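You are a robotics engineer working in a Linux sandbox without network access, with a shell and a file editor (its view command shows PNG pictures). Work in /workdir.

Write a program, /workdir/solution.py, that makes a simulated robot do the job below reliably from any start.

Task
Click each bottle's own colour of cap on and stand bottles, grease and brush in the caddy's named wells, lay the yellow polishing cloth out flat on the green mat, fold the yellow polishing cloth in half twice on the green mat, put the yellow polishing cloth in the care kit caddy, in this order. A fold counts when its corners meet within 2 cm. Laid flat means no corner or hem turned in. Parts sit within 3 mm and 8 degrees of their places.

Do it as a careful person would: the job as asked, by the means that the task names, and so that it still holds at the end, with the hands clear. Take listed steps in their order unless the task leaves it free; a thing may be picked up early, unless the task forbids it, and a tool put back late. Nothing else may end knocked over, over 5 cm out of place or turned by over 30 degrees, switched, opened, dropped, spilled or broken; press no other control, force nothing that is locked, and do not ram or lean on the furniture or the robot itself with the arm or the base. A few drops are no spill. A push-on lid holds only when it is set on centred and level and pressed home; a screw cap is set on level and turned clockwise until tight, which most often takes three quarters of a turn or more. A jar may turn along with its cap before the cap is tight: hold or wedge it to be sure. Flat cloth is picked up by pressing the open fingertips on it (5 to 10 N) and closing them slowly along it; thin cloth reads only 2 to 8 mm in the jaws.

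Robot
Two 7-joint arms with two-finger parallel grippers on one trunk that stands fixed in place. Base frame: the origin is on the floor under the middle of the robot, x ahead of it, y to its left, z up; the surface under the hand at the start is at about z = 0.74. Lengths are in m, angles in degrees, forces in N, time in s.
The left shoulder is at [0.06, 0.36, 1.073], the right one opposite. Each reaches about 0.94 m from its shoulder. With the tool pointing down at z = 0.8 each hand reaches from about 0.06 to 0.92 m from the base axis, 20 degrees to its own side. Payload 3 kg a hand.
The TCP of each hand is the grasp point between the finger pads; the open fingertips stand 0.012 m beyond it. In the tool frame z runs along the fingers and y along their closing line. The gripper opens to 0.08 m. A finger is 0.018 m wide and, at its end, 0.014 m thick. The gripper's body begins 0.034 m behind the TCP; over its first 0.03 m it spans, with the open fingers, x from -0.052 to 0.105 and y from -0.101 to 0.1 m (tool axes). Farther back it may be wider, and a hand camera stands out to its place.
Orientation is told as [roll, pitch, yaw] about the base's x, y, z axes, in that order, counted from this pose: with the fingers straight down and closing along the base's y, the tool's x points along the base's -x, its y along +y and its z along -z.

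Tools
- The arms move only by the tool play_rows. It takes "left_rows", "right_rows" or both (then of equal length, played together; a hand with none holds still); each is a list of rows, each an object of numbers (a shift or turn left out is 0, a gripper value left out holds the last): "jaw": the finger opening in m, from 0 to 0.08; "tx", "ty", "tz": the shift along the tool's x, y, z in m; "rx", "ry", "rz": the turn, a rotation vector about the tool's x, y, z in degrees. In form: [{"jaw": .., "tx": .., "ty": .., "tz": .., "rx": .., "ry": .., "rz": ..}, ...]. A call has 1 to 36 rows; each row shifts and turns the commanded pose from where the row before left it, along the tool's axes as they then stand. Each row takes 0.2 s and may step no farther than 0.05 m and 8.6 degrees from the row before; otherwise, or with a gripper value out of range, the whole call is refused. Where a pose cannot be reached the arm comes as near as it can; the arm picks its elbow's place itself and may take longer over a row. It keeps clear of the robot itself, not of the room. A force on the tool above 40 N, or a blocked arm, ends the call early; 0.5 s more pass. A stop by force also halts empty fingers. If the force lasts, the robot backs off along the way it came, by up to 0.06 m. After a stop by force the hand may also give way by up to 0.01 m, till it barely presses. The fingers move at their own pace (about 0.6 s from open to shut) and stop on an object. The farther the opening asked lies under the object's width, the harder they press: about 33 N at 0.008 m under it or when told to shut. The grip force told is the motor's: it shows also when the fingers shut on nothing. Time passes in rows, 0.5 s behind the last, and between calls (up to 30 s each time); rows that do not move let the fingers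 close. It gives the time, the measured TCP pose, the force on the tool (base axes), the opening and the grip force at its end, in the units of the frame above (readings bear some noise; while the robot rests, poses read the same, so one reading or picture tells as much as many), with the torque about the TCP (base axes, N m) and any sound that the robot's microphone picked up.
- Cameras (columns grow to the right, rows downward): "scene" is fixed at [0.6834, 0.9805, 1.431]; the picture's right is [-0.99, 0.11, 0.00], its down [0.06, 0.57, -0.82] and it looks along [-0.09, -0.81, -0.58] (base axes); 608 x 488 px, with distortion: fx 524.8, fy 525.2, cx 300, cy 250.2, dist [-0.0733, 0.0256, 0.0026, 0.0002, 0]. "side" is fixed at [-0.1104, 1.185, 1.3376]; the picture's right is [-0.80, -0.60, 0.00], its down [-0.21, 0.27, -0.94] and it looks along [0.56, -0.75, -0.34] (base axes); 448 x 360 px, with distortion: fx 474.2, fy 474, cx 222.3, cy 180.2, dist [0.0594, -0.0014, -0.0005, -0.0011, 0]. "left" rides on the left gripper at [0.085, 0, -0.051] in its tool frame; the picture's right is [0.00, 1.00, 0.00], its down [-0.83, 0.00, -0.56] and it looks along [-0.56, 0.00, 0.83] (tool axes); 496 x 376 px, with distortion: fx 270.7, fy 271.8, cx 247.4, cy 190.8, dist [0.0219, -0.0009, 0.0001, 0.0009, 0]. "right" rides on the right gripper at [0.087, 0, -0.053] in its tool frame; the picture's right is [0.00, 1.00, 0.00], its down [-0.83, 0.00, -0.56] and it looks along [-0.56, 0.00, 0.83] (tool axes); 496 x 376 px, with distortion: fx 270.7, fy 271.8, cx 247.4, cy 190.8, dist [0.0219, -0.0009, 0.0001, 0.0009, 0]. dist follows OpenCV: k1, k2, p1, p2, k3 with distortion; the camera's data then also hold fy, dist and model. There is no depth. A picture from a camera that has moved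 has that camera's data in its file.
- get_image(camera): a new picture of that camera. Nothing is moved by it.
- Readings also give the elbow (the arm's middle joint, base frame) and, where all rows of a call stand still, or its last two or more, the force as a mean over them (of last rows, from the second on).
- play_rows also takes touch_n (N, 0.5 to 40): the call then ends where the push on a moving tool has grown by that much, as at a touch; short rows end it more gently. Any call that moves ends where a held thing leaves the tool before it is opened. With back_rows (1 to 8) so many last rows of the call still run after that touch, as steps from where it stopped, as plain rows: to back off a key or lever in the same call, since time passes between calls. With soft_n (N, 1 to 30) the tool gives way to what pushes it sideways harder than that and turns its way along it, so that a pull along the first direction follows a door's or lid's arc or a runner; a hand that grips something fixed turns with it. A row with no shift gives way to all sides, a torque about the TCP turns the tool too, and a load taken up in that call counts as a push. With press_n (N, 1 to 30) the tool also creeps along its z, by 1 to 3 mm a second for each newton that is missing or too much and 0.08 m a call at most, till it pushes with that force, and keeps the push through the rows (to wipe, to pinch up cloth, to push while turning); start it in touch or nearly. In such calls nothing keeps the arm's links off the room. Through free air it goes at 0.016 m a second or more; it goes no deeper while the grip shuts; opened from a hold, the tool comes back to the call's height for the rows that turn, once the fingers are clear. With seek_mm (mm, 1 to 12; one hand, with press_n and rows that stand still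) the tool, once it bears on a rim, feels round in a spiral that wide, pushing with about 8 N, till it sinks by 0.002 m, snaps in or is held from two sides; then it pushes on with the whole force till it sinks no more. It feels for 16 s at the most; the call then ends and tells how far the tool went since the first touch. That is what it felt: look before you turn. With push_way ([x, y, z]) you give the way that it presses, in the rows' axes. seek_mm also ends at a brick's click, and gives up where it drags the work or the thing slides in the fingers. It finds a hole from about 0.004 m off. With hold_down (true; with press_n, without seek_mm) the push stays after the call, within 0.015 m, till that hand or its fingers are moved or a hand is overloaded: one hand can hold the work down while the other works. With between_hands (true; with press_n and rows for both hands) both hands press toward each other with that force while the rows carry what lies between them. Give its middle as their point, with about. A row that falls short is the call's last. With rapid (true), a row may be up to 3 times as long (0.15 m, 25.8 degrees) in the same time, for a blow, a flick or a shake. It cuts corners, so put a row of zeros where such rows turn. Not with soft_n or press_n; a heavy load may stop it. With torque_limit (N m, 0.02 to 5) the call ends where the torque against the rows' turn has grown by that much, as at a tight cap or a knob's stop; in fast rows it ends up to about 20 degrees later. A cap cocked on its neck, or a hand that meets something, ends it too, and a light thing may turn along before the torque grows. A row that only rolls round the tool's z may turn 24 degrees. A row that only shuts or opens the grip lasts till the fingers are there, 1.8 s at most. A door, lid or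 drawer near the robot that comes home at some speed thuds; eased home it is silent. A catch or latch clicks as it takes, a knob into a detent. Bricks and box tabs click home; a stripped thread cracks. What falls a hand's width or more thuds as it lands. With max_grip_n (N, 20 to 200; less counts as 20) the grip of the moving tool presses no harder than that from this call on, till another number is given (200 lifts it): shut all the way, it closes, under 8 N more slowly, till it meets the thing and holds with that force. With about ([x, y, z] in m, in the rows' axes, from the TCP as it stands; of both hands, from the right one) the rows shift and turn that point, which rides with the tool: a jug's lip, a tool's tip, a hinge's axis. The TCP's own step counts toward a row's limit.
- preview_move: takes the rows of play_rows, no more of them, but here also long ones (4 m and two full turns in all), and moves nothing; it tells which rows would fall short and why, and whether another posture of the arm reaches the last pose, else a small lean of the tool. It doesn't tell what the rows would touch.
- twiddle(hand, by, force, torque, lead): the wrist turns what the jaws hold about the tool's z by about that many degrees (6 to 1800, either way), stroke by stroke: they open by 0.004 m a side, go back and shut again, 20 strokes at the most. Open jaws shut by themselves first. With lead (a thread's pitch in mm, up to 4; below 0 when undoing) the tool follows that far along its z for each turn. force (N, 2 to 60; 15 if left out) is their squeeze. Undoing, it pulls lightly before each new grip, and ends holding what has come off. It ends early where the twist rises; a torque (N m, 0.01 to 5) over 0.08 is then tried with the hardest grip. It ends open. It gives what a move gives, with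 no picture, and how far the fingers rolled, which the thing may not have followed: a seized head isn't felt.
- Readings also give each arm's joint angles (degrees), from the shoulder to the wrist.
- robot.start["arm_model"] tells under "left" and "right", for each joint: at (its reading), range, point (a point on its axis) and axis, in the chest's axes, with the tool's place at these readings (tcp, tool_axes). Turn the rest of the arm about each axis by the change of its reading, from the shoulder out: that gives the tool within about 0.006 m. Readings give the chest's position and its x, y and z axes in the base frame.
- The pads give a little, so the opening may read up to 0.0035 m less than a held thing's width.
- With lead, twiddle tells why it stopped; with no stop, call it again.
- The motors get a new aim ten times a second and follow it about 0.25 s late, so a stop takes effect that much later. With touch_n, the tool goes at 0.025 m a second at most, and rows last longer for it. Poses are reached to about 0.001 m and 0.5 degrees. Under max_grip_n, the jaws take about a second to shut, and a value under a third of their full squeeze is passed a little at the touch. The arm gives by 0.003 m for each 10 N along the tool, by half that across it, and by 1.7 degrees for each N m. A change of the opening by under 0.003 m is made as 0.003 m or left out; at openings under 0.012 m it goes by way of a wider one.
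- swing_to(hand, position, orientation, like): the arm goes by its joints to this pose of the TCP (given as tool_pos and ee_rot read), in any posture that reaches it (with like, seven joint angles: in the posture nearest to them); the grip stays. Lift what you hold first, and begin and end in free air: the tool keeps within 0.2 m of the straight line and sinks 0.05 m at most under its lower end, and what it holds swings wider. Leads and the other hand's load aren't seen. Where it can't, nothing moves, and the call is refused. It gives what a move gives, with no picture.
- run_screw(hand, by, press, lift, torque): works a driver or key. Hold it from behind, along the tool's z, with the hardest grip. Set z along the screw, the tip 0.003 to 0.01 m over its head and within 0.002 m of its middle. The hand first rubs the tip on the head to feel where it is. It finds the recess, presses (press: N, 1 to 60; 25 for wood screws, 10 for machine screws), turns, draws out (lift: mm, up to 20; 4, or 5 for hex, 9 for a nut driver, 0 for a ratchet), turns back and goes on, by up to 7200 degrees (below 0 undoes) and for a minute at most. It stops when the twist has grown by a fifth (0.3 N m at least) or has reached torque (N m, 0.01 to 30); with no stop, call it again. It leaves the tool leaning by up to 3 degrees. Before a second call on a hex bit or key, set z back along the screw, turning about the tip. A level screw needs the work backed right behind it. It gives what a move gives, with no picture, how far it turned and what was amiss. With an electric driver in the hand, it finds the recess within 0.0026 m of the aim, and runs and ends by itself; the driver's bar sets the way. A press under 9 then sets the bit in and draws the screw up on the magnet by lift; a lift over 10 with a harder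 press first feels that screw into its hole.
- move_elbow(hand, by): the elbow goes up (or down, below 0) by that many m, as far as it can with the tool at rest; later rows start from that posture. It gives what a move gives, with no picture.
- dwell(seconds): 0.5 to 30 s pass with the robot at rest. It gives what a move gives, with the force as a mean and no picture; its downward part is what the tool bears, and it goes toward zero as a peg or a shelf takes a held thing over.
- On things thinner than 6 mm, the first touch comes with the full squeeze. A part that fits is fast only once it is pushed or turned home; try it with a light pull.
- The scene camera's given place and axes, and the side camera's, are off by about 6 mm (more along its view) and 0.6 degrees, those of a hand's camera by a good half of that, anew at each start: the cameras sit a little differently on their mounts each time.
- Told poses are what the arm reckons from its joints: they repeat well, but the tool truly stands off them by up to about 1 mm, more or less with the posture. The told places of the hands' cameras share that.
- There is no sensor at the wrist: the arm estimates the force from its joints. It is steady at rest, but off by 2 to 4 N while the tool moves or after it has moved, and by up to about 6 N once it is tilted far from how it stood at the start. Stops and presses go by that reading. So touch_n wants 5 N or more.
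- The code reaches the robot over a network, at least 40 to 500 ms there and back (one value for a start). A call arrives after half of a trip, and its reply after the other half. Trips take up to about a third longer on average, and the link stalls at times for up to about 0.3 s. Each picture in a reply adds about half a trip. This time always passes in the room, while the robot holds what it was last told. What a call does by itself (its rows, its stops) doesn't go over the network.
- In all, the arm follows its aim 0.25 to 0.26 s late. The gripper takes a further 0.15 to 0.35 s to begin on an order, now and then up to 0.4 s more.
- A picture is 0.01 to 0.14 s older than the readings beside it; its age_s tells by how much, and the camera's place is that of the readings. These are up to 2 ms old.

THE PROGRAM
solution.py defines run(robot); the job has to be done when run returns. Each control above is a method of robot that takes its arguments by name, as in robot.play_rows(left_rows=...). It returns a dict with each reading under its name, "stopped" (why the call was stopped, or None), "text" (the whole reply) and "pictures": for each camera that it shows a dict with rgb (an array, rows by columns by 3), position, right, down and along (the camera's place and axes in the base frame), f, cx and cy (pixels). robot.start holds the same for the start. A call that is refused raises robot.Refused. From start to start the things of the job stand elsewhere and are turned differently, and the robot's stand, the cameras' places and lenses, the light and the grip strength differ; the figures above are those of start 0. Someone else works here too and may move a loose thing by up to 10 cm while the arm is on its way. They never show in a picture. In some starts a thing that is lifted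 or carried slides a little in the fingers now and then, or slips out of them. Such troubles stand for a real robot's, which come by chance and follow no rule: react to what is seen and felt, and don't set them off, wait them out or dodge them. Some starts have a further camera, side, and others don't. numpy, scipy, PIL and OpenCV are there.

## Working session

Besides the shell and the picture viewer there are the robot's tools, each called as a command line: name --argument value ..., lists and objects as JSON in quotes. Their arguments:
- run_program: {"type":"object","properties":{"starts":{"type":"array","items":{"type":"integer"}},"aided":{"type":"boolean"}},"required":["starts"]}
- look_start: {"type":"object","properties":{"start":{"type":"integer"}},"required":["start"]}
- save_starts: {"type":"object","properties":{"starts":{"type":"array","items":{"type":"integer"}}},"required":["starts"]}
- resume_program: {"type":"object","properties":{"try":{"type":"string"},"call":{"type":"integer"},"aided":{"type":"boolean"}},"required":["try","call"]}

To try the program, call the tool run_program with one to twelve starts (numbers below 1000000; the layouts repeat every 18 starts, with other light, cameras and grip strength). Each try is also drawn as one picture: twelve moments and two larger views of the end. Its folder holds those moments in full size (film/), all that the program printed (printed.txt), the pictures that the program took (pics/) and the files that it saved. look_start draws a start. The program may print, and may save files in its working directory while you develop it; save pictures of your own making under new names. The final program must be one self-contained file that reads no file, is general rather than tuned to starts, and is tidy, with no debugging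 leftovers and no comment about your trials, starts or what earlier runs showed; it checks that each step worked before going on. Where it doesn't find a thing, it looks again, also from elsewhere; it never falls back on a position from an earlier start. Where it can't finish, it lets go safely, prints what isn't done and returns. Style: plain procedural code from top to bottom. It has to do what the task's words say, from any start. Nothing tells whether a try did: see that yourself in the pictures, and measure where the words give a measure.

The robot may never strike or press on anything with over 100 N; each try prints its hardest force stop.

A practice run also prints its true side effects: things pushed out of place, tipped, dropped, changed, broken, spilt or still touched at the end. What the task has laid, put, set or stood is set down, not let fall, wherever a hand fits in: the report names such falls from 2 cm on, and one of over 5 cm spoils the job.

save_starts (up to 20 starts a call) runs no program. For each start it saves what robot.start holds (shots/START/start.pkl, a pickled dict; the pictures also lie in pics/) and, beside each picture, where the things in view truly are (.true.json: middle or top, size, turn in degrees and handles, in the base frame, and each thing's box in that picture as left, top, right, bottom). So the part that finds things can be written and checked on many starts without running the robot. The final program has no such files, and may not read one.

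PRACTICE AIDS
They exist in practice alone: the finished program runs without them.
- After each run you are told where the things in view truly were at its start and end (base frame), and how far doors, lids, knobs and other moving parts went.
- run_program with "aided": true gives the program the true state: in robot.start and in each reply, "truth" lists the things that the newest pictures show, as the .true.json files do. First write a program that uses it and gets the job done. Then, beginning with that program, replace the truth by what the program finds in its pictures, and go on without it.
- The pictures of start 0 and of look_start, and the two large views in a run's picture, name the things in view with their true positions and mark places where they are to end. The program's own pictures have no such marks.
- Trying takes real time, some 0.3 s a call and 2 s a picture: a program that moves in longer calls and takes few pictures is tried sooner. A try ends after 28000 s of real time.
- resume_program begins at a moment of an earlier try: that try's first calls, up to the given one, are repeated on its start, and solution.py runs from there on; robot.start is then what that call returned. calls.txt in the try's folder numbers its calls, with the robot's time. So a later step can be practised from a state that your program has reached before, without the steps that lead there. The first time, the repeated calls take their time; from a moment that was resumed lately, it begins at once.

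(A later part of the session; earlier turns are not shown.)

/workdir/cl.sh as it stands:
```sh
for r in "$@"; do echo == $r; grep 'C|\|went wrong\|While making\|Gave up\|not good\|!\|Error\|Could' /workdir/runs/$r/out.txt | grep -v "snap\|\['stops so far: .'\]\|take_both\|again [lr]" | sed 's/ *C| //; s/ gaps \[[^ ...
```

```bash
cd /workdir && W=170 bash cl.sh 054_start18 054_start19 054_start20 054_start21
```

```text
== 054_start18
see #33 t235 open 0.27 area 0.27 179x165 hems 
lay_by_corner
pinch #35 r w3.1 c2[16, -16, 34]
see #36 t272 open 0.44 area 0.35 250x165 hems 
lay_by_side
see #37 t288 open 0.45 area 0.46 347x161 hems 
lay_by_corner
pinch #39 r w0.0 c0[0, 23, 18]
A step went wrong: the fingers do not hold the cloth.
see #40 t319 open 0.46 area 0.47 342x161 hems 
lay_by_corner
pinch #42 r w0.0 c0[2, 29, 21]
A step went wrong: the fingers do not hold the cloth.
see #43 t351 open 0.46 area 0.47 341x161 hems 
lay_by_corner
pinch #45 r w0.9 c0[-11, -30, 19]
A step went wrong: the fingers do not hold the cloth.
Gave up, as the same step went wrong too often. Not done: lay the cloth flat and fold it; fold the cloth again; put the cloth in the caddy.
== 054_start19
A step went wrong: the fingers met something over the grease.
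    ! 210.1 ['the right tool went since the first touch: [-0.0006, 0.0001, -0.0014]']
see #37 t250 open 0.28 area 0.28 216x134 hems 
lay_by_corner
pinch #39 r w3.0 c0[-12, -25, 49] c2[24, -12, 15]
see #40 t288 open 0.50 area 0.41 224x206 hems 
lay_by_side
pinch #42 l w10.4 c1[9, -1, 22] r w3.0 c2[25, -10, 18]
sweep span 0.238 base [-0.1   0.04] way -90 line -160 L[0 6] R[180   0] gap 0.032
see #43 t326 open 0.85 area 0.89 277x254 hems 3.1F 2.4F 0.6T
pinch #46 l w1.9 c0[7, 3, 23] r w1.9 c3[6, -1, 4]
sweep span 0.254 base [-0.08  0.  ] way -90 line -180 L[ 0 24] R[180   0] gap 0.012
! 365.8 ['left hand out of reach, approached as far as the arm can: row 1']
! 376.0 ['left hand out of reach, approached as far as the arm can: row 1']
see #48 t377 open 0.97 area 1.03 280x278 sides [269 263 274 275] off [1, 3, 1, 2] z [10  1  1  2] 
! 382.7 ['left hand out of reach, approached as far as the arm can: row 1']
! 388.7 ['left hand out of reach, approached as far as the arm can: row 1']
pinch #51 l w1.5 c1[12, 0, 11] r w1.9 c2[10, 0, 13]
sweep span 0.255 base [-0.08  0.  ] way -90 line -180 L[ 0 24] R[180   0] gap 0.013
! 424.6 ['left hand out of reach, approached as far as the arm can: row 1']
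! 434.8 ['left hand out of reach, approached as far as the arm can: row 1']
see #53 t436 open 1.00 area 1.05 281x280 sides [274 276 276 271] off [2, 3, 1, 2] z [5 4 1 8] FLAT
! 440.9 ['left hand out of reach, approached as far as the arm can: row 1']
! 446.9 ['left hand out of reach, approached as far as the arm can: row 1']
pinch #56 l w1.9 c0[6, 0, 2] r w1.9 c3[14, -1, 11]
lower left #57 shift [-6. -8.] true-seen [[0.0, 2.0, 5.0]]
lower right #58 shift [12. 22.] true-seen [[-3.0, -0.0, 1.0]]
lower left #59 shift [2. 7.] true-seen [[-1.0, 2.0, 5.0]]
lower right #60 shift [1. 9.] true-seen [[-4.0, -2.0, 1.0]]
lower left #61 shift [-1.  7.] true-seen [[0.0, 1.0, 5.0]]
lower right #62 shift [-4.  9.] true-seen [[-3.0, -2.0, 3.0]]
folded #63 [[-8, -130, 6], [-9, -133, 4], [-27, 137, -1], [-13, 138, 14]] gaps [4, 268, 268, 271, 271, 20]
! 479.2 ['left hand out of reach, approached as far as the arm can: row 1']
see #64 t484 open 0.52 area 0.53 284x143 gaps [4, 268, 268, 271, 271, 20]
turn_strip
sweep span 0.105 base [-0.09 -0.05] way -250 line -160 L[ 0 18] R[180  18] gap 0.033
  ! 491.3 ['left hand out of reach, approached as far as the arm can: row 1']
see #65 t508 open 0.51 area 0.53 284x142 gaps [5, 267, 267, 271, 271, 20]
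! 513.0 ['left hand out of reach, approached as far as the arm can: row 1']
! 519.0 ['left hand out of reach, approached as far as the arm can: row 1']
pinch #68 l w2.2  r w2.6 c2[17, 33, 46] c3[8, 0, 10]
lower right #69 shift [15. 36.] true-seen [[2.0, -2.0, 6.0], [-0.0, 1.0, 4.0]]
lower right #70 shift [-0. 10.] true-seen [[2.0, -1.0, 6.0], [-0.0, 1.0, 4.0]]
lower right #71 shift [ 1. 11.] true-seen [[1.0, -2.0, 6.0], [-1.0, 1.0, 4.0]]
folded #72 [[-8, 66, 3], [-10, 68, 1], [129, -51, 8], [5, 62, 15]] gaps [4, 180, 18, 184, 21, 168]
! 550.5 ['left hand out of reach, approached as far as the arm can: row 1']
see #73 t559 open 0.28 area 0.29 168x143 gaps [4, 180, 18, 184, 21, 168]
stow_cloth
    ! 560.2 ['left hand out of reach, approached as far as the arm can: row 1']
  ! 563.3 ['left hand out of reach, approached as far as the arm can: row 1']
pinch #76 l w4.1 c2[-13, 2, 9]
! 594.8 ['left hand out of reach, approached as far as the arm can: row 1']
see #77 t598 open 0.24 area 0.27 172x152 gaps [21, 141, 18, 152, 32, 148]
The fold is not good enough; the cloth is spread out again.
lay_by_corner
  ! 604.0 ['left hand out of reach, approached as far as the arm can: row 1']
pinch #79 r w11.1 c2[-47, -33, 14]
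  ! 623.3 ['left hand out of reach, approached as far as the arm can: row 1']
  ! 627.6 ['stopped in row 19 (left hand): the arm was blocked (arm near the other arm); the commanded pose is now the measured one']
A step went wrong: stopped in row 19 (left hand): the arm was blocked (arm near the other arm); the commanded pose is now the measured one.
! 632.0 ['left hand out of reach, approached as far as the arm can: row 1']
see #80 t641 open 0.24 area 0.25 158x151 hems 
lay_by_corner
  ! 647.5 ['left hand out of reach, approached as far as the arm can: row 1']
pinch #82 r w2.6 
  ! 664.2 ['left hand out of reach, approached as far as the arm can: row 1']
! 679.4 ['left hand out of reach, approached as far as the arm can: row 1']
see #83 t683 open 0.43 area 0.34 192x177 hems 
lay_by_side
  ! 687.2 ['left hand out of reach, approached as far as the arm can: row 1']
! 692.5 ['left hand out of reach, approached as far as the arm can: row 1']
! 697.8 ['right hand out of reach, approached as far as the arm can: row 1']
see #84 t700 open 0.44 area 0.46 275x172 hems 6.8F
! 701.7 ['right hand out of reach, approached as far as the arm can: row 1']
! 704.8 ['left hand out of reach, approached as far as the arm can: row 1']
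! 710.7 ['left hand out of reach, approached as far as the arm can: row 1']
pinch #87 l w2.6 c2[12, 0, 14] r w3.3 c3[14, 3, 47]
sweep span 0.231 base [-0.13 -0.  ] way -74 line -180 L[ 0 18] R[180  12] gap 0.012
see #88 t754 open 0.76 area 0.82 279x267 hems 2.8F 0.7T
! 758.5 ['left hand out of reach, approached as far as the arm can: row 1']
pinch #91 l w2.6 c1[0, -1, 11] r w1.5 c0[7, 1, 14]
sweep span 0.245 base [-0.09  0.  ] way -90 line -180 L[ 0 24] R[180   0] gap 0.010
! 799.6 ['right hand out of reach, approached as far as the arm can: row 1']
    if readings['t']>TMAX: raise SystemError('time')
SystemError: time
== 054_start20
    ! 123.7 ['the left tool went since the first touch: [-0.0023, 0.0004, -0.0179]', 'stopped in row 3 (left hand): it sank and bears again, or is held from two sides; th
see #32 t229 open 0.28 area 0.28 207x148 hems 
lay_by_corner
pinch #34 r w2.7 c2[-21, 21, 22]
see #35 t270 open 0.53 area 0.44 229x215 hems 
lay_by_side
pinch #37 l w2.3 c0[34, 2, 10] r w2.7 c2[-25, 16, 24]
sweep span 0.282 base [-0.08  0.05] way -90 line -160 L[0 0] R[180   0] gap 0.037
see #38 t306 open 0.50 area 0.52 274x238 hems 3.1F
pinch #41 l w2.3 c1[3, 11, 22] r w2.7 c2[-8, -21, 35]
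sweep span 0.233 base [-0.12 -0.  ] way -74 line -180 L[ 0 18] R[180  12] gap 0.013
see #42 t350 open 0.92 area 0.95 275x274 sides [272 270 248 246] off [1, 4, 2, 1] z [3 3 3 7] 
! 355.7 ['left hand out of reach, approached as far as the arm can: row 1']
pinch #45 l w2.0 c0[3, 0, 11] r w2.0 c3[7, 1, -2]
sweep span 0.251 base [-0.08 -0.  ] way -90 line -180 L[ 0 24] R[180   0] gap 0.011
see #46 t403 open 0.99 area 1.03 280x278 sides [268 269 267 267] off [3, 3, 3, 1] z [1 1 2 5] 
pinch #49 l w2.3 c1[9, 0, 12] r w2.0 c2[11, 1, 6]
sweep span 0.250 base [-0.08  0.  ] way -90 line -180 L[ 0 24] R[180   0] gap 0.011
see #50 t456 open 0.99 area 1.03 280x280 sides [260 271 274 268] off [4, 3, 3, 5] z [ 1  1  4 14] 
! 462.1 ['left hand out of reach, approached as far as the arm can: row 1']
pinch #53 l w2.3 c0[8, 0, 13] r w2.0 c3[15, 1, 11]
sweep span 0.252 base [-0.08 -0.  ] way -90 line -180 L[ 0 24] R[180   0] gap 0.012
see #54 t510 open 0.97 area 1.03 280x277 sides [262 258 276 270] off [3, 5, 4, 4] z [13  1  1 12] 
pinch #57 l w2.3 c1[10, 0, 13] r w5.5 c2[10, 2, 6]
sweep span 0.258 base [-0.08  0.  ] way -90 line -180 L[ 0 24] R[180   0] gap 0.013
see #58 t565 open 0.98 area 1.04 283x277 sides [273 256 271 273] off [6, 6, 5, 1] z [15  1  7  7] 
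pinch #61 l w2.0 c3[1, 0, -6] r w2.3 c2[2, 0, 1]
sweep span 0.253 base [-0.08  0.  ] way -90 line -180 L[ 0 24] R[180   0] gap 0.012
! 607.2 ['left hand out of reach, approached as far as the arm can: row 1']
see #62 t616 open 1.00 area 1.05 280x280 sides [268 276 270 274] off [3, 5, 5, 3] z [11 10  1  1] 
! 621.6 ['left hand out of reach, approached as far as the arm can: row 1']
! 628.4 ['left hand out of reach, approached as far as the arm can: row 1']
pinch #65 l w2.3 c0[2, 0, 0] r w2.3 c1[-1, 1, 12]
sweep span 0.247 base [-0.08  0.  ] way -90 line -180 L[ 0 24] R[180   0] gap 0.010
! 662.8 ['left hand out of reach, approached as far as the arm can: row 1']
see #66 t672 open 0.98 area 1.03 278x276 sides [272 271 257 258] off [3, 3, 16, 4] z [ 1  7 12  1] 
! 676.7 ['left hand out of reach, approached as far as the arm can: row 1']
! 683.0 ['left hand out of reach, approached as far as the arm can: row 1']
pinch #69 l w2.0 c3[0, 0, 13] r w2.0 c2[9, 0, 3]
sweep span 0.251 base [-0.08  0.  ] way -90 line -180 L[ 0 24] R[180   0] gap 0.011
! 717.4 ['left hand out of reach, approached as far as the arm can: row 1']
see #70 t727 open 0.99 area 1.04 281x279 sides [266 266 260 273] off [9, 3, 6, 4] z [ 7 10  1  1] 
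! 730.9 ['left hand out of reach, approached as far as the arm can: row 1']
! 736.9 ['left hand out of reach, approached as far as the arm can: row 1']
pinch #73 l w2.7 c3[-6, 0, 0] r w2.3 c2[11, 1, 2]
sweep span 0.252 base [-0.08 -0.  ] way -90 line -180 L[ 0 24] R[180   0] gap 0.012
! 771.4 ['left hand out of reach, approached as far as the arm can: row 1']
    if readings['t']>TMAX: raise SystemError('time')
SystemError: time
== 054_start21
A step went wrong: the wash cap is not in the fingers.
    ! 267.0 ['the left tool went since the first touch: [-0.0005, -0.0018, -0.0176]', 'stopped in row 3 (left hand): it sank and bears again, or is held from two sides; t
see #36 t277 open 0.29 area 0.29 223x135 hems 
lay_by_corner
pinch #38 r w2.5 c3[-4, 0, 13]
see #39 t314 open 0.76 area 0.69 279x235 hems 
lay_by_side
pinch #41 l w3.5  r w2.5 c3[-4, -1, 13]
sweep span 0.248 base [-0.09  0.04] way -90 line -160 L[0 6] R[180   0] gap 0.032
see #42 t353 open 0.79 area 0.82 276x270 hems 0.5T
pinch #45 l w2.3 c1[9, -1, 13] r w2.3 c2[5, 0, 6]
sweep span 0.256 base [-0.11 -0.  ] way -74 line -180 L[ 0 12] R[180  12] gap 0.012
! 398.1 ['left hand out of reach, approached as far as the arm can: row 1']
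see #46 t407 open 0.98 area 1.03 279x278 sides [265 265 269 269] off [7, 4, 5, 3] z [16  1 13  7] FLAT
! 412.3 ['left hand out of reach, approached as far as the arm can: row 1']
! 419.1 ['left hand out of reach, approached as far as the arm can: row 1']
pinch #49 l w0.0 c0[12, 0, 13] r w1.8 c3[-2, 0, 3]
A step went wrong: the fingers do not hold the cloth.
! 441.7 ['left hand out of reach, approached as far as the arm can: row 1']
! 452.7 ['left hand out of reach, approached as far as the arm can: row 1']
see #51 t454 open 0.98 area 1.02 280x272 sides [269 260 266 257] off [7, 4, 10, 1] z [16  1 18  6] 
! 458.2 ['left hand out of reach, approached as far as the arm can: row 1']
! 464.2 ['left hand out of reach, approached as far as the arm can: row 1']
pinch #54 l w1.8 c1[1, 0, -5] r w1.8 c2[0, -1, 13]
sweep span 0.251 base [-0.12 -0.  ] way -74 line -180 L[ 0 12] R[180  12] gap 0.010
! 499.5 ['left hand out of reach, approached as far as the arm can: row 1']
see #55 t509 open 0.99 area 1.04 279x279 sides [272 269 264 270] off [5, 7, 2, 3] z [ 1 18  6 12] 
! 513.7 ['left hand out of reach, approached as far as the arm can: row 1']
! 520.3 ['left hand out of reach, approached as far as the arm can: row 1']
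pinch #58 l w2.3 c0[9, 0, 6] r w0.0 c3[-10, 1, 17]
A step went wrong: the fingers do not hold the cloth.
! 545.2 ['left hand out of reach, approached as far as the arm can: row 1']
! 556.7 ['left hand out of reach, approached as far as the arm can: row 1']
see #60 t558 open 0.98 area 1.03 279x277 sides [272 268 272 250] off [2, 2, 20, 2] z [12  6 16  5] 
! 562.2 ['left hand out of reach, approached as far as the arm can: row 1']
! 568.2 ['left hand out of reach, approached as far as the arm can: row 1']
pinch #63 l w1.8 c1[-1, 0, -4] r w1.8 c2[10, 0, 2]
sweep span 0.249 base [-0.12 -0.  ] way -74 line -180 L[ 0 18] R[180  12] gap 0.015
! 602.2 ['left hand out of reach, approached as far as the arm can: row 1']
see #64 t611 open 0.99 area 1.03 279x279 sides [272 270 274 254] off [4, 2, 18, 1] z [12  5 17  4] 
! 615.6 ['left hand out of reach, approached as far as the arm can: row 1']
! 621.6 ['left hand out of reach, approached as far as the arm can: row 1']
pinch #67 l w1.8 c1[9, 0, -3] r w1.8 c2[10, 0, 3]
sweep span 0.250 base [-0.12 -0.  ] way -74 line -180 L[ 0 18] R[180  12] gap 0.015
! 656.1 ['left hand out of reach, approached as far as the arm can: row 1']
see #68 t665 open 1.00 area 1.05 282x279 sides [272 273 255 274] off [2, 17, 1, 2] z [ 5 17  2 10] 
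! 670.3 ['left hand out of reach, approached as far as the arm can: row 1']
! 676.9 ['left hand out of reach, approached as far as the arm can: row 1']
pinch #71 l w2.3 c0[9, 0, 6] r w2.8 c3[-14, -2, -3]
sweep span 0.258 base [-0.08 -0.  ] way -90 line -180 L[ 0 24] R[180   0] gap 0.010
! 710.1 ['left hand out of reach, approached as far as the arm can: row 1']
see #72 t720 open 0.91 area 0.94 279x272 sides [268 269 274 244] off [2, 2, 2, 30] z [15  1  2 10] 
! 725.4 ['left hand out of reach, approached as far as the arm can: row 1']
! 731.9 ['left hand out of reach, approached as far as the arm can: row 1']
pinch #75 l w0.0 c1[11, -11, 13] r w1.8 c2[5, -1, 13]
A step went wrong: the fingers do not hold the cloth.
! 757.2 ['left hand out of reach, approached as far as the arm can: row 1']
! 768.2 ['left hand out of reach, approached as far as the arm can: row 1']
    if readings['t']>TMAX: raise SystemError('time')
SystemError: time
```

```bash
cd /workdir && sed -i 's/grep -v "snap/grep -v "can: row 1.]\\|since the first\\|snap/' cl.sh && ls -l --time-style=full-iso runs/054_start*/out.txt runs/054_start*/film.png | awk '{print $7,$9}' | cut -c1-8,19- | paste - - | head -30; W=150 bash cl.sh 054_start22 054_start23 054_start24 054_start25
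```

```text
00:00:00 runs/054_start18/film.png	02:10:00 runs/054_start18/out.txt
00:00:00 runs/054_start19/film.png	02:32:07 runs/054_start19/out.txt
00:00:00 runs/054_start20/film.png	02:30:41 runs/054_start20/out.txt
00:00:00 runs/054_start21/film.png	02:25:14 runs/054_start21/out.txt
00:00:00 runs/054_start22/film.png	02:28:13 runs/054_start22/out.txt
00:00:00 runs/054_start23/film.png	02:32:32 runs/054_start23/out.txt
00:00:00 runs/054_start24/film.png	02:28:31 runs/054_start24/out.txt
00:00:00 runs/054_start25/film.png	02:12:22 runs/054_start25/out.txt
00:00:00 runs/054_start26/film.png	02:32:35 runs/054_start26/out.txt
00:00:00 runs/054_start27/film.png	02:15:17 runs/054_start27/out.txt
00:00:00 runs/054_start28/film.png	02:31:08 runs/054_start28/out.txt
00:00:00 runs/054_start31/film.png	02:32:15 runs/054_start31/out.txt
== 054_start22
see #32 t259 open 0.27 area 0.28 217x134 hems 
lay_by_corner
pinch #34 r w2.7 c1[-11, 18, 23]
see #35 t298 open 0.55 area 0.49 238x197 hems 
lay_by_side
see #36 t313 open 0.55 area 0.57 263x239 hems 
lay_by_corner
pinch #38 r w2.4 c3[-1, 0, 12]
see #39 t349 open 0.89 area 0.80 271x271 sides [258 201 252 193] off [7, 14, 63, 1] z [-17  -1  15   4] 
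lay_by_side
pinch #41 l w1.9 c0[-3, 12, 19] r w2.4 c3[0, 0, 12]
sweep span 0.241 base [-0.09  0.04] way -90 line -160 L[0 0] R[180   6] gap 0.037
see #42 t388 open 0.98 area 1.01 282x273 sides [265 262 271 262] off [3, 7, 9, 2] z [-2 -1 16  3] 
pinch #45 l w2.2 c1[-4, -5, 25] r w1.9 c2[-2, 9, 21]
sweep span 0.249 base [-0.08 -0.  ] way -90 line -180 L[ 0 12] R[180  18] gap 0.033
see #46 t434 open 0.98 area 1.04 280x279 sides [263 262 271 262] off [10, 3, 3, 14] z [18  1  1 24] 
pinch #49 l w1.9 c0[10, 1, 1] r w1.9 c3[13, -1, 10]
sweep span 0.253 base [-0.08  0.  ] way -90 line -180 L[ 0 12] R[180  18] gap 0.033
see #51 t488 open 0.99 area 1.04 280x278 sides [266 267 266 266] off [3, 4, 7, 4] z [ 1 -1 14  1] 
pinch #54 l w2.7 c1[-4, 0, 2] r w1.9 c2[-2, 9, 22]
sweep span 0.250 base [-0.08  0.  ] way -90 line -180 L[ 0 12] R[180  18] gap 0.033
see #57 t545 open 1.00 area 1.03 279x276 sides [261 263 271 257] off [3, 2, 2, 8] z [12  1  2 23] 
pinch #60 l w0.0 c0[7, 1, 13] r w2.2 c3[10, 0, 11]
A step went wrong: the fingers do not hold the cloth.
see #62 t593 open 0.97 area 1.02 279x276 sides [265 258 264 256] off [4, 2, 3, 7] z [12  1  3 21] 
pinch #65 l w2.4 c0[9, 0, 12] r w2.2 c3[12, 0, 13]
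sweep span 0.245 base [-0.09  0.  ] way -90 line -180 L[ 0 12] R[180  18] gap 0.033
see #66 t645 open 0.98 area 1.03 280x279 sides [261 268 270 264] off [1, 3, 7, 6] z [ 9  1 13 14] 
pinch #69 l w1.9 c2[9, 0, 7] r w9.2 c3[5, 3, 3]
sweep span 0.244 base [-0.09  0.  ] way -90 line -180 L[ 0 12] R[180  18] gap 0.033
see #72 t702 open 0.99 area 1.03 282x276 sides [267 266 270 265] off [1, 4, 7, 1] z [ 8 -1 14  8] 
pinch #75 l w0.0 c0[7, -24, 14] r w3.0 c3[1, 0, -2]
A step went wrong: the fingers do not hold the cloth.
see #77 t746 open 0.98 area 1.02 284x272 sides [269 262 259 264] off [1, 3, 5, 1] z [ 8 -1 18  9] 
pinch #80 l w0.0 c0[7, -16, 13] r w2.7 c3[8, 0, -6]
A step went wrong: the fingers do not hold the cloth.
    if readings['t']>TMAX: raise SystemError('time')
SystemError: time
== 054_start23
see #32 t244 open 0.26 area 0.27 223x127 hems 
lay_by_corner
pinch #34 r w2.6 c0[-9, -9, 50] c2[24, -7, 22]
see #35 t283 open 0.52 area 0.44 267x193 hems 
lay_by_side
pinch #37 l w2.6  r w2.6 c2[24, -5, 23]
sweep span 0.285 base [-0.07  0.05] way -90 line -160 L[0 0] R[180   0] gap 0.047
see #38 t320 open 0.55 area 0.58 280x255 hems 
lay_by_corner
pinch #40 r w1.9 c3[9, 13, 18]
see #41 t357 open 0.88 area 0.78 272x270 sides [258 195 245 186] off [6, 16, 73, 0] z [-20  -1   5   3] 
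lay_by_side
pinch #43 l w1.9 c0[8, 0, 6] r w1.9 c3[8, 10, 23]
sweep span 0.235 base [-0.1   0.04] way -90 line -160 L[0 0] R[180   6] gap 0.034
see #44 t393 open 0.97 area 1.00 279x277 sides [265 264 267 255] off [5, 4, 22, 1] z [-10  -1  17   7] 
pinch #47 l w0.0 c1[-5, -17, 34] r w2.6 c2[13, 0, 8]
A step went wrong: the fingers do not hold the cloth.
see #48 t430 open 0.96 area 0.98 278x273 sides [260 250 259 265] off [2, 15, 2, 21] z [  7 -22   8  17] 
pinch #51 l w6.7 c2[-10, 0, -5] r w8.9 c3[-11, -3, 14]
sweep span 0.243 base [-0.09  0.  ] way -90 line -180 L[ 0 12] R[180  18] gap 0.032
! 467.1 ['heard: thud, thud, thud, thud']
see #52 t487 open 0.90 area 0.95 280x262 sides [271 240 276 258] off [23, 3, 2, 18] z [32 10  1 10] 
pinch #55 l w1.9 c1[3, 0, 2] r w1.9 c0[8, 0, 0]
sweep span 0.253 base [-0.08  0.  ] way -90 line -180 L[ 0 12] R[180  18] gap 0.033
see #57 t540 open 0.99 area 1.04 281x280 sides [271 272 259 269] off [1, 14, 1, 1] z [ 7 11  5  6] 
pinch #60 l w1.9 c2[7, 0, 7] r w0.0 c3[-11, -3, 16]
A step went wrong: the fingers do not hold the cloth.
see #62 t587 open 0.98 area 1.02 279x276 sides [270 267 271 246] off [1, 3, 20, 2] z [ 5  8 10  5] 
pinch #65 l w2.2 c1[0, 1, 19] r w1.9 c0[11, 0, 12]
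sweep span 0.252 base [-0.08  0.  ] way -90 line -180 L[ 0 12] R[180  18] gap 0.033
see #66 t640 open 0.97 area 1.02 279x279 sides [259 267 274 251] off [12, 2, 18, 3] z [ 1  5 10  6] 
lay_by_corner
pinch #68 l w2.2 c2[2, 0, 2]
see #69 t682 open 0.44 area 0.44 366x142 hems 
lay_by_corner
pinch #71 r w1.9 c0[11, 10, 18]
see #72 t719 open 0.39 area 0.34 266x142 hems 
lay_by_side
pinch #74 l w2.6  r w1.9 c0[-9, 5, 16]
sweep span 0.280 base [-0.08  0.05] way -90 line -160 L[0 0] R[180   0] gap 0.045
see #75 t758 open 0.56 area 0.59 278x243 hems 4.4T
pinch #78 l w1.9 c2[6, 0, 7] r w0.0 c3[-12, -3, 16]
A step went wrong: the fingers do not hold the cloth.
    if readings['t']>TMAX: raise SystemError('time')
SystemError: time
== 054_start24
see #32 t235 open 0.28 area 0.28 219x133 hems 
lay_by_corner
pinch #34 r w1.9 c3[-10, 0, 5]
see #35 t274 open 0.46 area 0.40 268x170 hems 
lay_by_side
pinch #37 l w2.3 c2[-18, 5, 51] r w1.9 c3[-11, 0, 5]
sweep span 0.252 base [-0.09  0.04] way -90 line -160 L[0 0] R[180   6] gap 0.042
see #38 t310 open 0.77 area 0.80 276x261 hems 0.5T
pinch #41 l w1.9 c1[11, -1, 10] r w2.3 c2[9, -1, 6]
sweep span 0.254 base [-0.08  0.  ] way -90 line -180 L[ 0 12] R[180  18] gap 0.035
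see #44 t360 open 0.97 area 1.04 281x277 sides [268 267 274 269] off [7, 3, 1, 3] z [12  1  1 11] 
pinch #47 l w1.5 c0[12, 1, 14] r w0.0 c3[10, 1, 13]
A step went wrong: the fingers do not hold the cloth.
see #50 t402 open 0.96 area 1.03 281x274 sides [267 264 271 268] off [7, 3, 1, 5] z [12  3  1 11] 
pinch #53 l w1.9 c0[10, 0, 3] r w1.9 c3[11, 0, 13]
sweep span 0.252 base [-0.08  0.  ] way -90 line -180 L[ 0 12] R[180  18] gap 0.035
see #56 t459 open 0.99 area 1.04 279x277 sides [270 271 274 271] off [4, 2, 7, 3] z [ 2  4 14  2] 
pinch #59 l w2.3 c1[13, 0, 10] r w2.3 c2[5, 0, 2]
sweep span 0.252 base [-0.08  0.  ] way -90 line -180 L[ 0 12] R[180  18] gap 0.035
see #62 t513 open 0.97 area 1.05 280x279 sides [263 274 273 267] off [4, 2, 6, 8] z [ 1  1 12 19] 
pinch #65 l w1.5 c0[7, 7, 19] r w1.9 c3[10, 0, 10]
sweep span 0.254 base [-0.08  0.  ] way -90 line -180 L[ 0 12] R[180  18] gap 0.035
see #68 t566 open 0.97 area 1.04 280x278 sides [272 264 272 271] off [5, 3, 0, 7] z [ 9  4  4 16] 
pinch #71 l w2.7 c1[15, 0, 13] r w2.3 c2[5, 1, 6]
sweep span 0.251 base [-0.08  0.  ] way -90 line -180 L[ 0 12] R[180  18] gap 0.035
see #74 t621 open 0.97 area 1.03 280x278 sides [272 260 276 268] off [8, 1, 1, 7] z [14  9  1 11] 
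pinch #77 l w2.3 c0[11, 1, 3] r w1.9 c3[-5, 17, 22]
sweep span 0.252 base [-0.08 -0.  ] way -90 line -180 L[ 0 12] R[180  18] gap 0.035
! 650.3 ['stopped in row 16 (right hand): the held thing left the tool; the commanded pose is now the measured one']
A step went wrong: stopped in row 16 (right hand): the held thing left the tool; the commanded pose is now the measured one.
see #79 t688 open 0.39 area 0.40 378x153 hems 
lay_by_corner
pinch #81 r w0.0 c2[3, -2, 43]
A step went wrong: the fingers do not hold the cloth.
see #82 t716 open 0.39 area 0.38 351x152 hems 
lay_by_corner
pinch #84 l w2.7 c3[15, -12, 52]
see #85 t751 open 0.68 area 0.71 284x204 hems 4.4F
pinch #88 l w0.0 c0[7, -42, 2] r w2.3 c3[-16, 50, 16]
A step went wrong: the fingers do not hold the cloth.
    if readings['t']>TMAX: raise SystemError('time')
SystemError: time
== 054_start25
see #32 t204 open 0.30 area 0.30 226x146 hems 
lay_by_corner
pinch #34 r w3.2 c2[30, -11, 17]
see #35 t242 open 0.45 area 0.36 228x177 hems 
lay_by_side
pinch #37 l w9.9 c1[-19, 23, 3] r w3.2 c2[25, -12, 13]
sweep span 0.241 base [-0.09  0.04] way -90 line -160 L[0 0] R[180   0] gap 0.058
  ! 272.3 ['heard: thud, thud, thud, thud']
see #38 t282 open 0.82 area 0.85 279x255 hems 0.5T
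pinch #41 l w0.0 c0[12, -4, 14] r w4.6 c3[7, 1, 13]
A step went wrong: the fingers do not hold the cloth.
see #42 t319 open 0.83 area 0.86 277x256 hems 0.3T
pinch #45 l w0.0 c0[6, -10, 13] r w1.9 c3[8, 0, 1]
A step went wrong: the fingers do not hold the cloth.
see #46 t356 open 0.83 area 0.86 277x256 hems 0.3T
pinch #49 l w0.0 c0[11, -4, 14] r w1.9 c3[9, 0, 0]
A step went wrong: the fingers do not hold the cloth.
Gave up, as the same step went wrong too often. Not done: lay the cloth flat and fold it; fold the cloth again; put the cloth in the caddy.
```

```bash
cd /workdir && W=150 bash cl.sh 054_start26 054_start27 054_start28 054_start31
```

```text
== 054_start26
see #32 t242 open 0.23 area 0.22 229x102 hems 
lay_by_corner
pinch #34 r w2.0 
see #35 t283 open 0.35 area 0.27 203x130 hems 
lay_by_side
see #36 t296 open 0.36 area 0.37 304x134 hems 
lay_by_corner
pinch #38 r w1.8 c0[-5, -1, 16]
see #39 t340 open 0.37 area 0.31 277x122 hems 
lay_by_side
pinch #41 l w3.5  r w1.8 c0[-3, -1, 16]
sweep span 0.252 base [-0.09  0.04] way -90 line -160 L[0 0] R[180  12] gap 0.040
see #42 t377 open 0.35 area 0.37 366x128 hems 
lay_by_corner
pinch #44 l w2.0 c2[-4, 1, 15]
see #45 t418 open 0.48 area 0.48 370x172 hems 
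lay_by_corner
pinch #47 r w1.5 c3[9, 0, 12]
  ! 440.7 ['stopped in row 12 (right hand): the held thing left the tool; the commanded pose is now the measured one']
A step went wrong: stopped in row 12 (right hand): the held thing left the tool; the commanded pose is now the measured one.
see #48 t453 open 0.21 area 0.24 157x143 hems 
lay_by_corner
pinch #50 r w3.0 
see #51 t492 open 0.30 area 0.22 206x142 hems 
lay_by_side
see #52 t506 open 0.32 area 0.33 251x139 hems 
lay_by_corner
pinch #54 r w2.5 c1[-1, 0, 6]
see #55 t543 open 0.78 area 0.70 274x236 hems 
lay_by_side
  ! 550.6 ['stopped in row 6 (left hand): the force on the tool passed its limit at 40 N (the readings are from after the stop); the commanded pose is
pinch #57 l w40.0  r w2.5 c1[-1, 1, 6]
A step went wrong: stopped in row 6 (left hand): the force on the tool passed its limit at 40 N (the readings are from after the stop); the commanded 
see #58 t562 open 0.79 area 0.82 283x274 hems 
lay_by_corner
pinch #60 r w5.5 
  ! 600.9 ['heard: thud, thud, thud']
see #61 t605 open 0.45 area 0.37 274x153 hems 4.9T
lay_by_side
see #62 t618 open 0.46 area 0.49 283x170 hems 4.8T
lay_by_corner
pinch #64 r w2.0 c1[44, -1, 33] c2[3, 0, -3]
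see #65 t654 open 0.49 area 0.40 267x158 hems 
lay_by_side
pinch #67 l w2.0  r w2.0 c2[2, 0, -3]
sweep span 0.262 base [-0.09  0.04] way -90 line -160 L[0 0] R[180   0] gap 0.033
see #68 t694 open 0.77 area 0.81 281x280 hems 
lay_by_corner
pinch #70 l w2.0 c0[-2, 1, 13]
see #72 t734 open 0.38 area 0.37 364x120 hems 
lay_by_corner
pinch #74 r w0.0 
A step went wrong: the fingers do not hold the cloth.
    if readings['t']>TMAX: raise SystemError('time')
SystemError: time
== 054_start27
A step went wrong: the grease is not in the fingers.
see #34 t277 open 0.27 area 0.27 219x126 hems 
lay_by_corner
pinch #36 r w3.1 c2[19, -20, 25]
see #37 t318 open 0.58 area 0.49 219x215 hems 
lay_by_side
pinch #39 l w4.0 c1[-4, -1, -12] r w3.1 c2[21, 0, 27]
sweep span 0.237 base [-0.1   0.04] way -90 line -160 L[0 0] R[180  12] gap 0.033
see #40 t356 open 0.76 area 0.80 277x233 hems 3.3F 0.4T
pinch #43 l w1.5 c0[9, 0, 14] r w0.0 c3[10, 2, 14]
A step went wrong: the fingers do not hold the cloth.
see #44 t400 open 0.77 area 0.81 277x234 hems 4.8F 0.3T
pinch #47 l w1.9 c0[10, -1, 6] r w0.0 c3[8, 5, 14]
A step went wrong: the fingers do not hold the cloth.
see #48 t447 open 0.78 area 0.81 279x236 hems 6.8F 0.5T
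pinch #51 l w2.2 c0[11, 0, 4] r w0.0 c3[10, 1, 14]
A step went wrong: the fingers do not hold the cloth.
Gave up, as the same step went wrong too often. Not done: lay the cloth flat and fold it; fold the cloth again; put the cloth in the caddy.
== 054_start28
see #31 t230 open 0.30 area 0.30 221x145 hems 
lay_by_corner
pinch #33 r w1.9 c2[11, -1, -26]
see #34 t269 open 0.51 area 0.43 252x191 hems 
lay_by_side
pinch #36 l w2.7 c0[31, 11, 9] r w1.9 c2[-14, 1, -36]
sweep span 0.285 base [-0.07  0.05] way -90 line -160 L[0 0] R[180   0] gap 0.048
see #37 t303 open 0.42 area 0.43 323x215 hems 
lay_by_corner
pinch #39 r w2.3 c1[-11, 0, 9]
see #40 t343 open 0.51 area 0.46 267x190 hems 
lay_by_side
pinch #42 l w3.0 c0[-32, -17, 35] r w2.3 c1[-11, -2, 8]
sweep span 0.262 base [-0.08  0.04] way -90 line -160 L[0 0] R[180   0] gap 0.036
see #43 t379 open 0.74 area 0.78 279x266 hems 1.2T
pinch #46 l w0.0 c3[9, -1, 14] r w2.3 c0[7, 0, 12]
A step went wrong: the fingers do not hold the cloth.
see #47 t427 open 0.76 area 0.80 278x266 hems 7.3F 0.8T
pinch #50 l w0.0 c3[12, 0, 14] r w2.3 c0[10, 0, 10]
A step went wrong: the fingers do not hold the cloth.
see #51 t477 open 0.77 area 0.82 278x269 hems 6.0F 0.9T 6.7T
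pinch #54 l w1.9 c3[8, 0, 6] r w2.3 c0[8, 0, 10]
sweep span 0.249 base [-0.08  0.  ] way -90 line -180 L[ 0 12] R[180  18] gap 0.032
see #56 t532 open 0.98 area 1.03 280x280 sides [268 272 268 269] off [3, 3, 3, 6] z [ 8 10 16 14] 
lay_by_corner
pinch #58 l w1.9 c2[-2, 1, -6]
see #60 t576 open 0.44 area 0.44 368x142 hems 
lay_by_corner
pinch #62 r w1.9 c2[3, -1, -13]
see #63 t615 open 0.48 area 0.40 248x166 hems 
lay_by_side
pinch #65 l w2.7  r w1.9 c2[3, -1, -13]
sweep span 0.248 base [-0.09  0.04] way -90 line -160 L[0 0] R[180   6] gap 0.040
see #66 t651 open 0.81 area 0.86 284x276 hems 8.0F 1.2T 3.3T
pinch #69 l w2.3 c0[5, 0, 12] r w2.7 c1[4, 0, 11]
sweep span 0.253 base [-0.08  0.  ] way -90 line -180 L[ 0 12] R[180  18] gap 0.033
see #70 t696 open 0.97 area 1.04 283x280 sides [269 272 272 268] off [10, 1, 3, 7] z [16  3  2 16] 
pinch #73 l w0.0 c3[6, -5, 14] r w0.0 c2[9, 11, 12]
A step went wrong: the fingers do not hold the cloth.
see #76 t744 open 0.97 area 1.04 285x277 sides [275 266 266 261] off [8, 5, 2, 3] z [15  1  1 16] 
pinch #79 l w2.3 c3[3, 0, 6] r w1.5 c2[12, 0, 11]
sweep span 0.247 base [-0.08  0.  ] way -90 line -180 L[ 0 12] R[180  18] gap 0.032
! 774.8 ['stopped in row 15 (right hand): the held thing left the tool; the commanded pose is now the measured one']
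A step went wrong: stopped in row 15 (right hand): the held thing left the tool; the commanded pose is now the measured one.
    if readings['t']>TMAX: raise SystemError('time')
SystemError: time
== 054_start31
A step went wrong: the grease is not in the fingers.
see #37 t266 open 0.29 area 0.29 231x143 hems 
lay_by_corner
pinch #39 r w10.1 c2[-3, -28, 28]
see #40 t300 open 0.39 area 0.34 273x135 hems 
lay_by_side
pinch #42 l w1.8  r w10.1 c2[-11, -22, 26]
sweep span 0.290 base [-0.07 -0.  ] way -0 line -90 L[0 0] R[180   0] gap 0.140
see #43 t343 open 0.54 area 0.57 353x203 hems 
lay_by_corner
pinch #45 r w2.4 c3[-1, 0, 9]
see #46 t377 open 0.94 area 0.85 276x273 sides [262 229 168 279] off [12, 11, 78, 0] z [-29  -1  19   5] 
lay_by_side
  ! 383.7 ['stopped in row 6 (left hand): the force on the tool passed its limit at 40 N (the readings are from after the stop); the commanded pose is
pinch #48 l w39.5 c0[19, -3, 29] r w2.4 c3[-1, -1, 8]
A step went wrong: stopped in row 6 (left hand): the force on the tool passed its limit at 40 N (the readings are from after the stop); the commanded 
see #49 t396 open 0.94 area 0.96 286x274 sides [259 248 226 252] off [2, 16, 14, 0] z [  5 -29  -1   6] 
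lay_by_corner
pinch #51 r w1.8 c2[0, 0, -6]
see #52 t430 open 0.50 area 0.45 270x178 hems 
lay_by_side
pinch #54 l w2.4 c1[-42, 7, 35] r w1.8 c2[-1, -1, -6]
sweep span 0.273 base [-0.07  0.01] way 0 line -90 L[0 0] R[0 0] gap 0.105
see #55 t470 open 0.68 area 0.71 282x255 hems 0.5T 4.7F
pinch #58 l w1.8 c0[6, -5, 28] r w2.1 c1[1, 0, 12]
sweep span 0.251 base [-0.07  0.02] way 0 line -90 L[0 0] R[180   0] gap 0.101
see #60 t522 open 0.97 area 1.02 280x279 sides [265 257 268 269] off [6, 1, 1, 3] z [17  6  5  9] 
lay_by_corner
pinch #62 r w1.8 c2[0, 0, 8]
see #63 t554 open 0.55 area 0.47 288x184 hems 
lay_by_side
pinch #65 l w2.4 c0[51, 17, 15] r w1.8 c2[-1, 0, 8]
sweep span 0.303 base [-0.08 -0.  ] way -0 line -90 L[0 0] R[0 0] gap 0.135
see #66 t596 open 0.54 area 0.57 363x202 hems 
lay_by_corner
pinch #68 r w2.4 c1[-6, 0, 9] c3[-29, -12, 16]
see #69 t630 open 0.90 area 0.83 274x273 sides [279 259 236 153] off [5, 5, 14, 84] z [12 -9  1 18] 
lay_by_side
see #70 t643 open 0.92 area 0.95 283x273 sides [252 251 232 261] off [1, 7, 7, 13] z [12 -8  1 12] 
lay_by_corner
pinch #72 r w2.4 c0[11, 0, -3]
see #73 t676 open 0.56 area 0.51 235x227 hems 
lay_by_side
pinch #75 l w3.2  r w2.4 c0[11, -1, -4]
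sweep span 0.264 base [-0.07  0.01] way -0 line -90 L[0 0] R[0 0] gap 0.096
see #76 t719 open 0.68 area 0.73 286x261 hems 
lay_by_corner
pinch #78 r w0.0 c2[2, 16, 43]
A step went wrong: the fingers do not hold the cloth.
see #79 t740 open 0.68 area 0.69 285x251 hems 
lay_by_corner
pinch #81 r w0.0 c1[4, -52, -4]
A step went wrong: the fingers do not hold the cloth.
see #82 t760 open 0.66 area 0.65 302x221 hems 
lay_by_corner
pinch #84 r w0.0 c1[-14, -38, -3]
A step went wrong: the fingers do not hold the cloth.
Gave up, as the same step went wrong too often. Not done: lay the cloth flat and fold it; fold the cloth again; put the cloth in the caddy.
```

```bash
cd /workdir && cat t35.py t37.py t36.py off.py; ls runs/054_start23 runs/054_start23/film
```

```text
# top-down crops of the cloth at every see_cloth: t35.py RUN[,RUN] [cols] [size]
from off import *
import sys
G=load(*all_parts()); globals().update(G)
ims=[];tags=[]; S=int(sys.argv[3]) if len(sys.argv)>3 else 220
for run in sys.argv[1].split(','):
    run,*sel=run.split(':'); L=log(run)
    for k,l in enumerate(L):
        if 'see_cloth' not in l['by'] or (sel and not int(sel[0])<=k<int(sel[1])): continue
        v=restore(G,l); cl=find_cloth(v)
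        if not cl: continue
        lo,hi=bench_coords(cl['outline']).min(0),bench_coords(cl['outline']).max(0)
        g=make_grid(bench_point(*(lo+hi)/2),world['mat_yaw'],0.185,0.185,0.37/S)[::-1]
        im=np.clip(from_above(v,g,CLOTH_LEVEL,'rgb')[0],0,255).astype(np.uint8).copy(); px=lambda p:tuple(int(x) for x in grid_cells(g,p[:2]))
        for c in cl['corners']:
            if c['quality']>0.3: cv2.putText(im,'%d'%(10*c['quality']),px(c['at']-0.012*c['inward']),0,0.35,(255,255,255),1)
        t=[t for t in (l['truth'] or []) if t['name']=='yellow polishing cloth']
        for j,c in enumerate(t[0]['own_corners'] if t else []):
            p=px(on_level(v,project(v,np.array(c)),CLOTH_LEVEL)[0]); cv2.circle(im,p,3,(255,0,0),1); cv2.putText(im,str(j),(p[0]+3,p[1]+10),0,0.4,(0,0,255),1)
        ims.append(im); tags.append(f"{run[9:]}#{k}")
sheet(ims,int(sys.argv[2]) if len(sys.argv)>2 else 7,tags=tags)
# t37.py RUN:i,j RUN:k ... cols scale   (whole pictures)
from off import *
import sys
G=load(*all_parts()); globals().update(G)
ims=[];tags=[]
for a in sys.argv[1:-2]:
    run,idx=a.split(':'); L=log(run)
    for k in map(int,idx.split(',')):
        l=L[k]; v=restore(G,l); im=np.clip(v['rgb'],0,255).astype(np.uint8).copy(); t=[t for t in (l['truth'] or []) if t['name']=='yellow polishing cloth']
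        for j,c in enumerate(t[0]['own_corners'] if t else []):
            p=project(v,np.array(c)); cv2.circle(im,tuple(int(x) for x in p),4,(255,0,0),1); cv2.putText(im,str(j),(int(p[0])+4,int(p[1])),0,0.45,(0,0,255),1)
        ims.append(cv2.resize(im,(496,376)) if l['cam']=='scene' else im); tags.append(f"{run[9:]}#{k}")
sheet(ims,int(sys.argv[-2]),scale=float(sys.argv[-1]),tags=tags)
from off import *
import sys
G=load(*all_parts()); globals().update(G)
for run in sys.argv[1:]:
    L=log(run); restore(G,L[-1]); C=pickle.load(open(f'runs/{run}/calls.pkl','rb')); n=0; last=-99
    for i,c in enumerate(C):
        S=c['S']; readings.update(S)
        bad=S['stopped'] and 'as much' not in S['stopped'] or 'out of reach' in S['text'] or 'leant' in S['text'] or max(miss(h,c['aims'][h]) for h in HANDS)>0.012 and not S['stopped'] and 'press_n' not in c['a']
        if bad and S['t']>last+15:
            last=S['t']; P={h:measured_pose(h) for h in HANDS}
            print(run[4:],S['t'],[b for b in c['by'] if b not in('move','move_hands','g','call')][-3:],c['a'],'gap %.3f'%arms_gap(P),[l[:110] for l in S['text'].split('\n') if 'reach' in l or 'leant' in l][:1])
            for h in HANDS:
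                if miss(h,c['aims'][h])>0.004 or 'leant' in S['text'] or 'other arm' in S['text']: print('    ',h[0],bench_coords(P[h]).round(2),P[h][2:].round(2),'miss %.3f'%miss(h,c['aims'][h]),np.round(S[h+'_joint angles']).astype(int),'elbow off',(np.array(S[h+'_elbow'])-arm_spheres(h,P[h])[3,:3]).round(2))
import pickle,json,glob,numpy as np,cv2,time,os
def load(*parts):
    src=''.join(open(f'/workdir/src/{p}.py').read() for p in parts); g={}; exec(compile(src,'sol','exec'),g); return g
def all_parts(): return [os.path.basename(f)[:-3] for f in sorted(glob.glob('/workdir/src/p[0-9]_*.py'))]
def start_truth(s):
    T={}
    for f in glob.glob(f'/workdir/shots/{s}/pics/*.true.json'):
        d=json.load(open(f)); d=d['things'] if 'things' in d else list(d.values())[0]
        for t in d: T[(t['name'],tuple(t.get('centre',t.get('top'))))]=t
    return list(T.values())
def restore(G,l):
    G['readings'].update(l['S']); w=G['world']; w.clear(); w.update(pickle.loads(l['world'])); G['mounts'].clear(); G['mounts'].update(l['mounts']); G['aims'].update(l['aims'])
    if 'mat' in w: w['heap_grid']=G['make_grid'](G['bench_point'](-0.1,-0.15),w['mat_yaw'],0.5,0.36,0.01)
    p=dict(l['pic']); p['rgb']=cv2.imdecode(p['rgb'],1); return G['prepared'](p,l['cam'])
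def log(run): return pickle.load(open(f'/workdir/runs/{run}/log.pkl','rb'))
def sheet(ims,cols,out='/workdir/v/a.png',scale=1.0,tags=None):
    ims=[np.clip(i,0,255).astype(np.uint8) for i in ims]; ims=[np.dstack([i]*3) if i.ndim==2 else i.copy() for i in ims]
    ims=[cv2.resize(i,None,fx=scale,fy=scale,interpolation=cv2.INTER_AREA) for i in ims]
    h=max(i.shape[0] for i in ims); w=max(i.shape[1] for i in ims); W=np.zeros((h*((len(ims)+cols-1)//cols),w*cols,3),np.uint8)
    for k,i in enumerate(ims):
        if tags: cv2.putText(i,str(tags[k]),(3,13),0,0.45,(255,0,255),1,cv2.LINE_AA)
        W[h*(k//cols):h*(k//cols)+i.shape[0],w*(k%cols):w*(k%cols)+i.shape[1]]=i
    cv2.imwrite(out,W[...,::-1])
runs/054_start23:
calls.pkl
calls.txt
film
film.png
log.pkl
out.txt
pics
printed.txt
solution.py

runs/054_start23/film:
00_0s.png
01_41s.png
02_78s.png
03_134s.png
04_187s.png
05_257s.png
06_336s.png
07_442s.png
08_567s.png
09_653s.png
10_732s.png
11_796s.png
```

View /workdir/runs/054_start25/film.png

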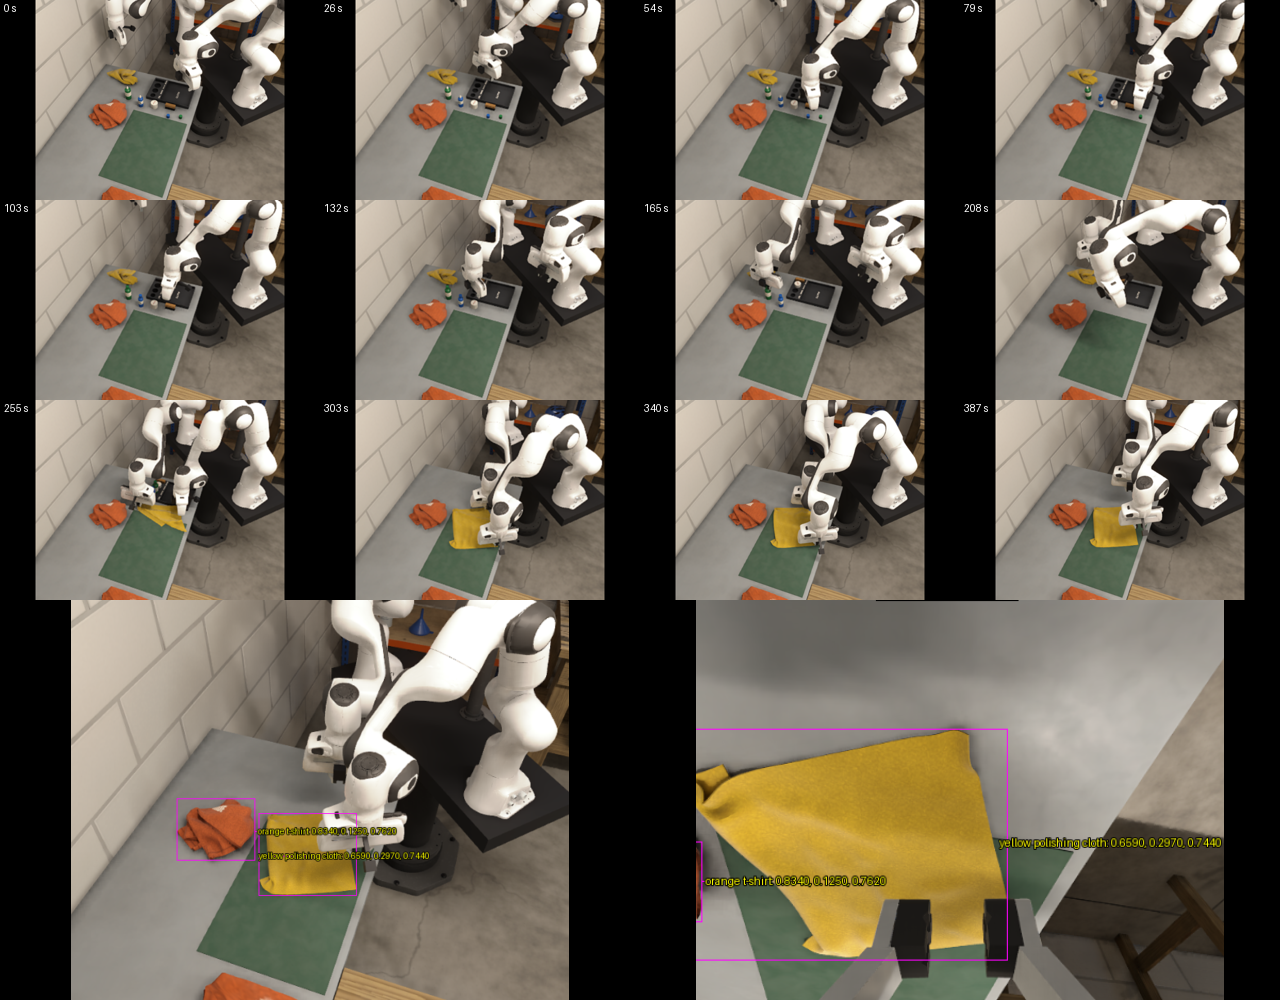

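```bash
cd /workdir && python3 t37.py 054_start25:35,36,37 054_start23:48,50,51 054_start26:58,59,60 3 0.85
```

```text
(no output)
```

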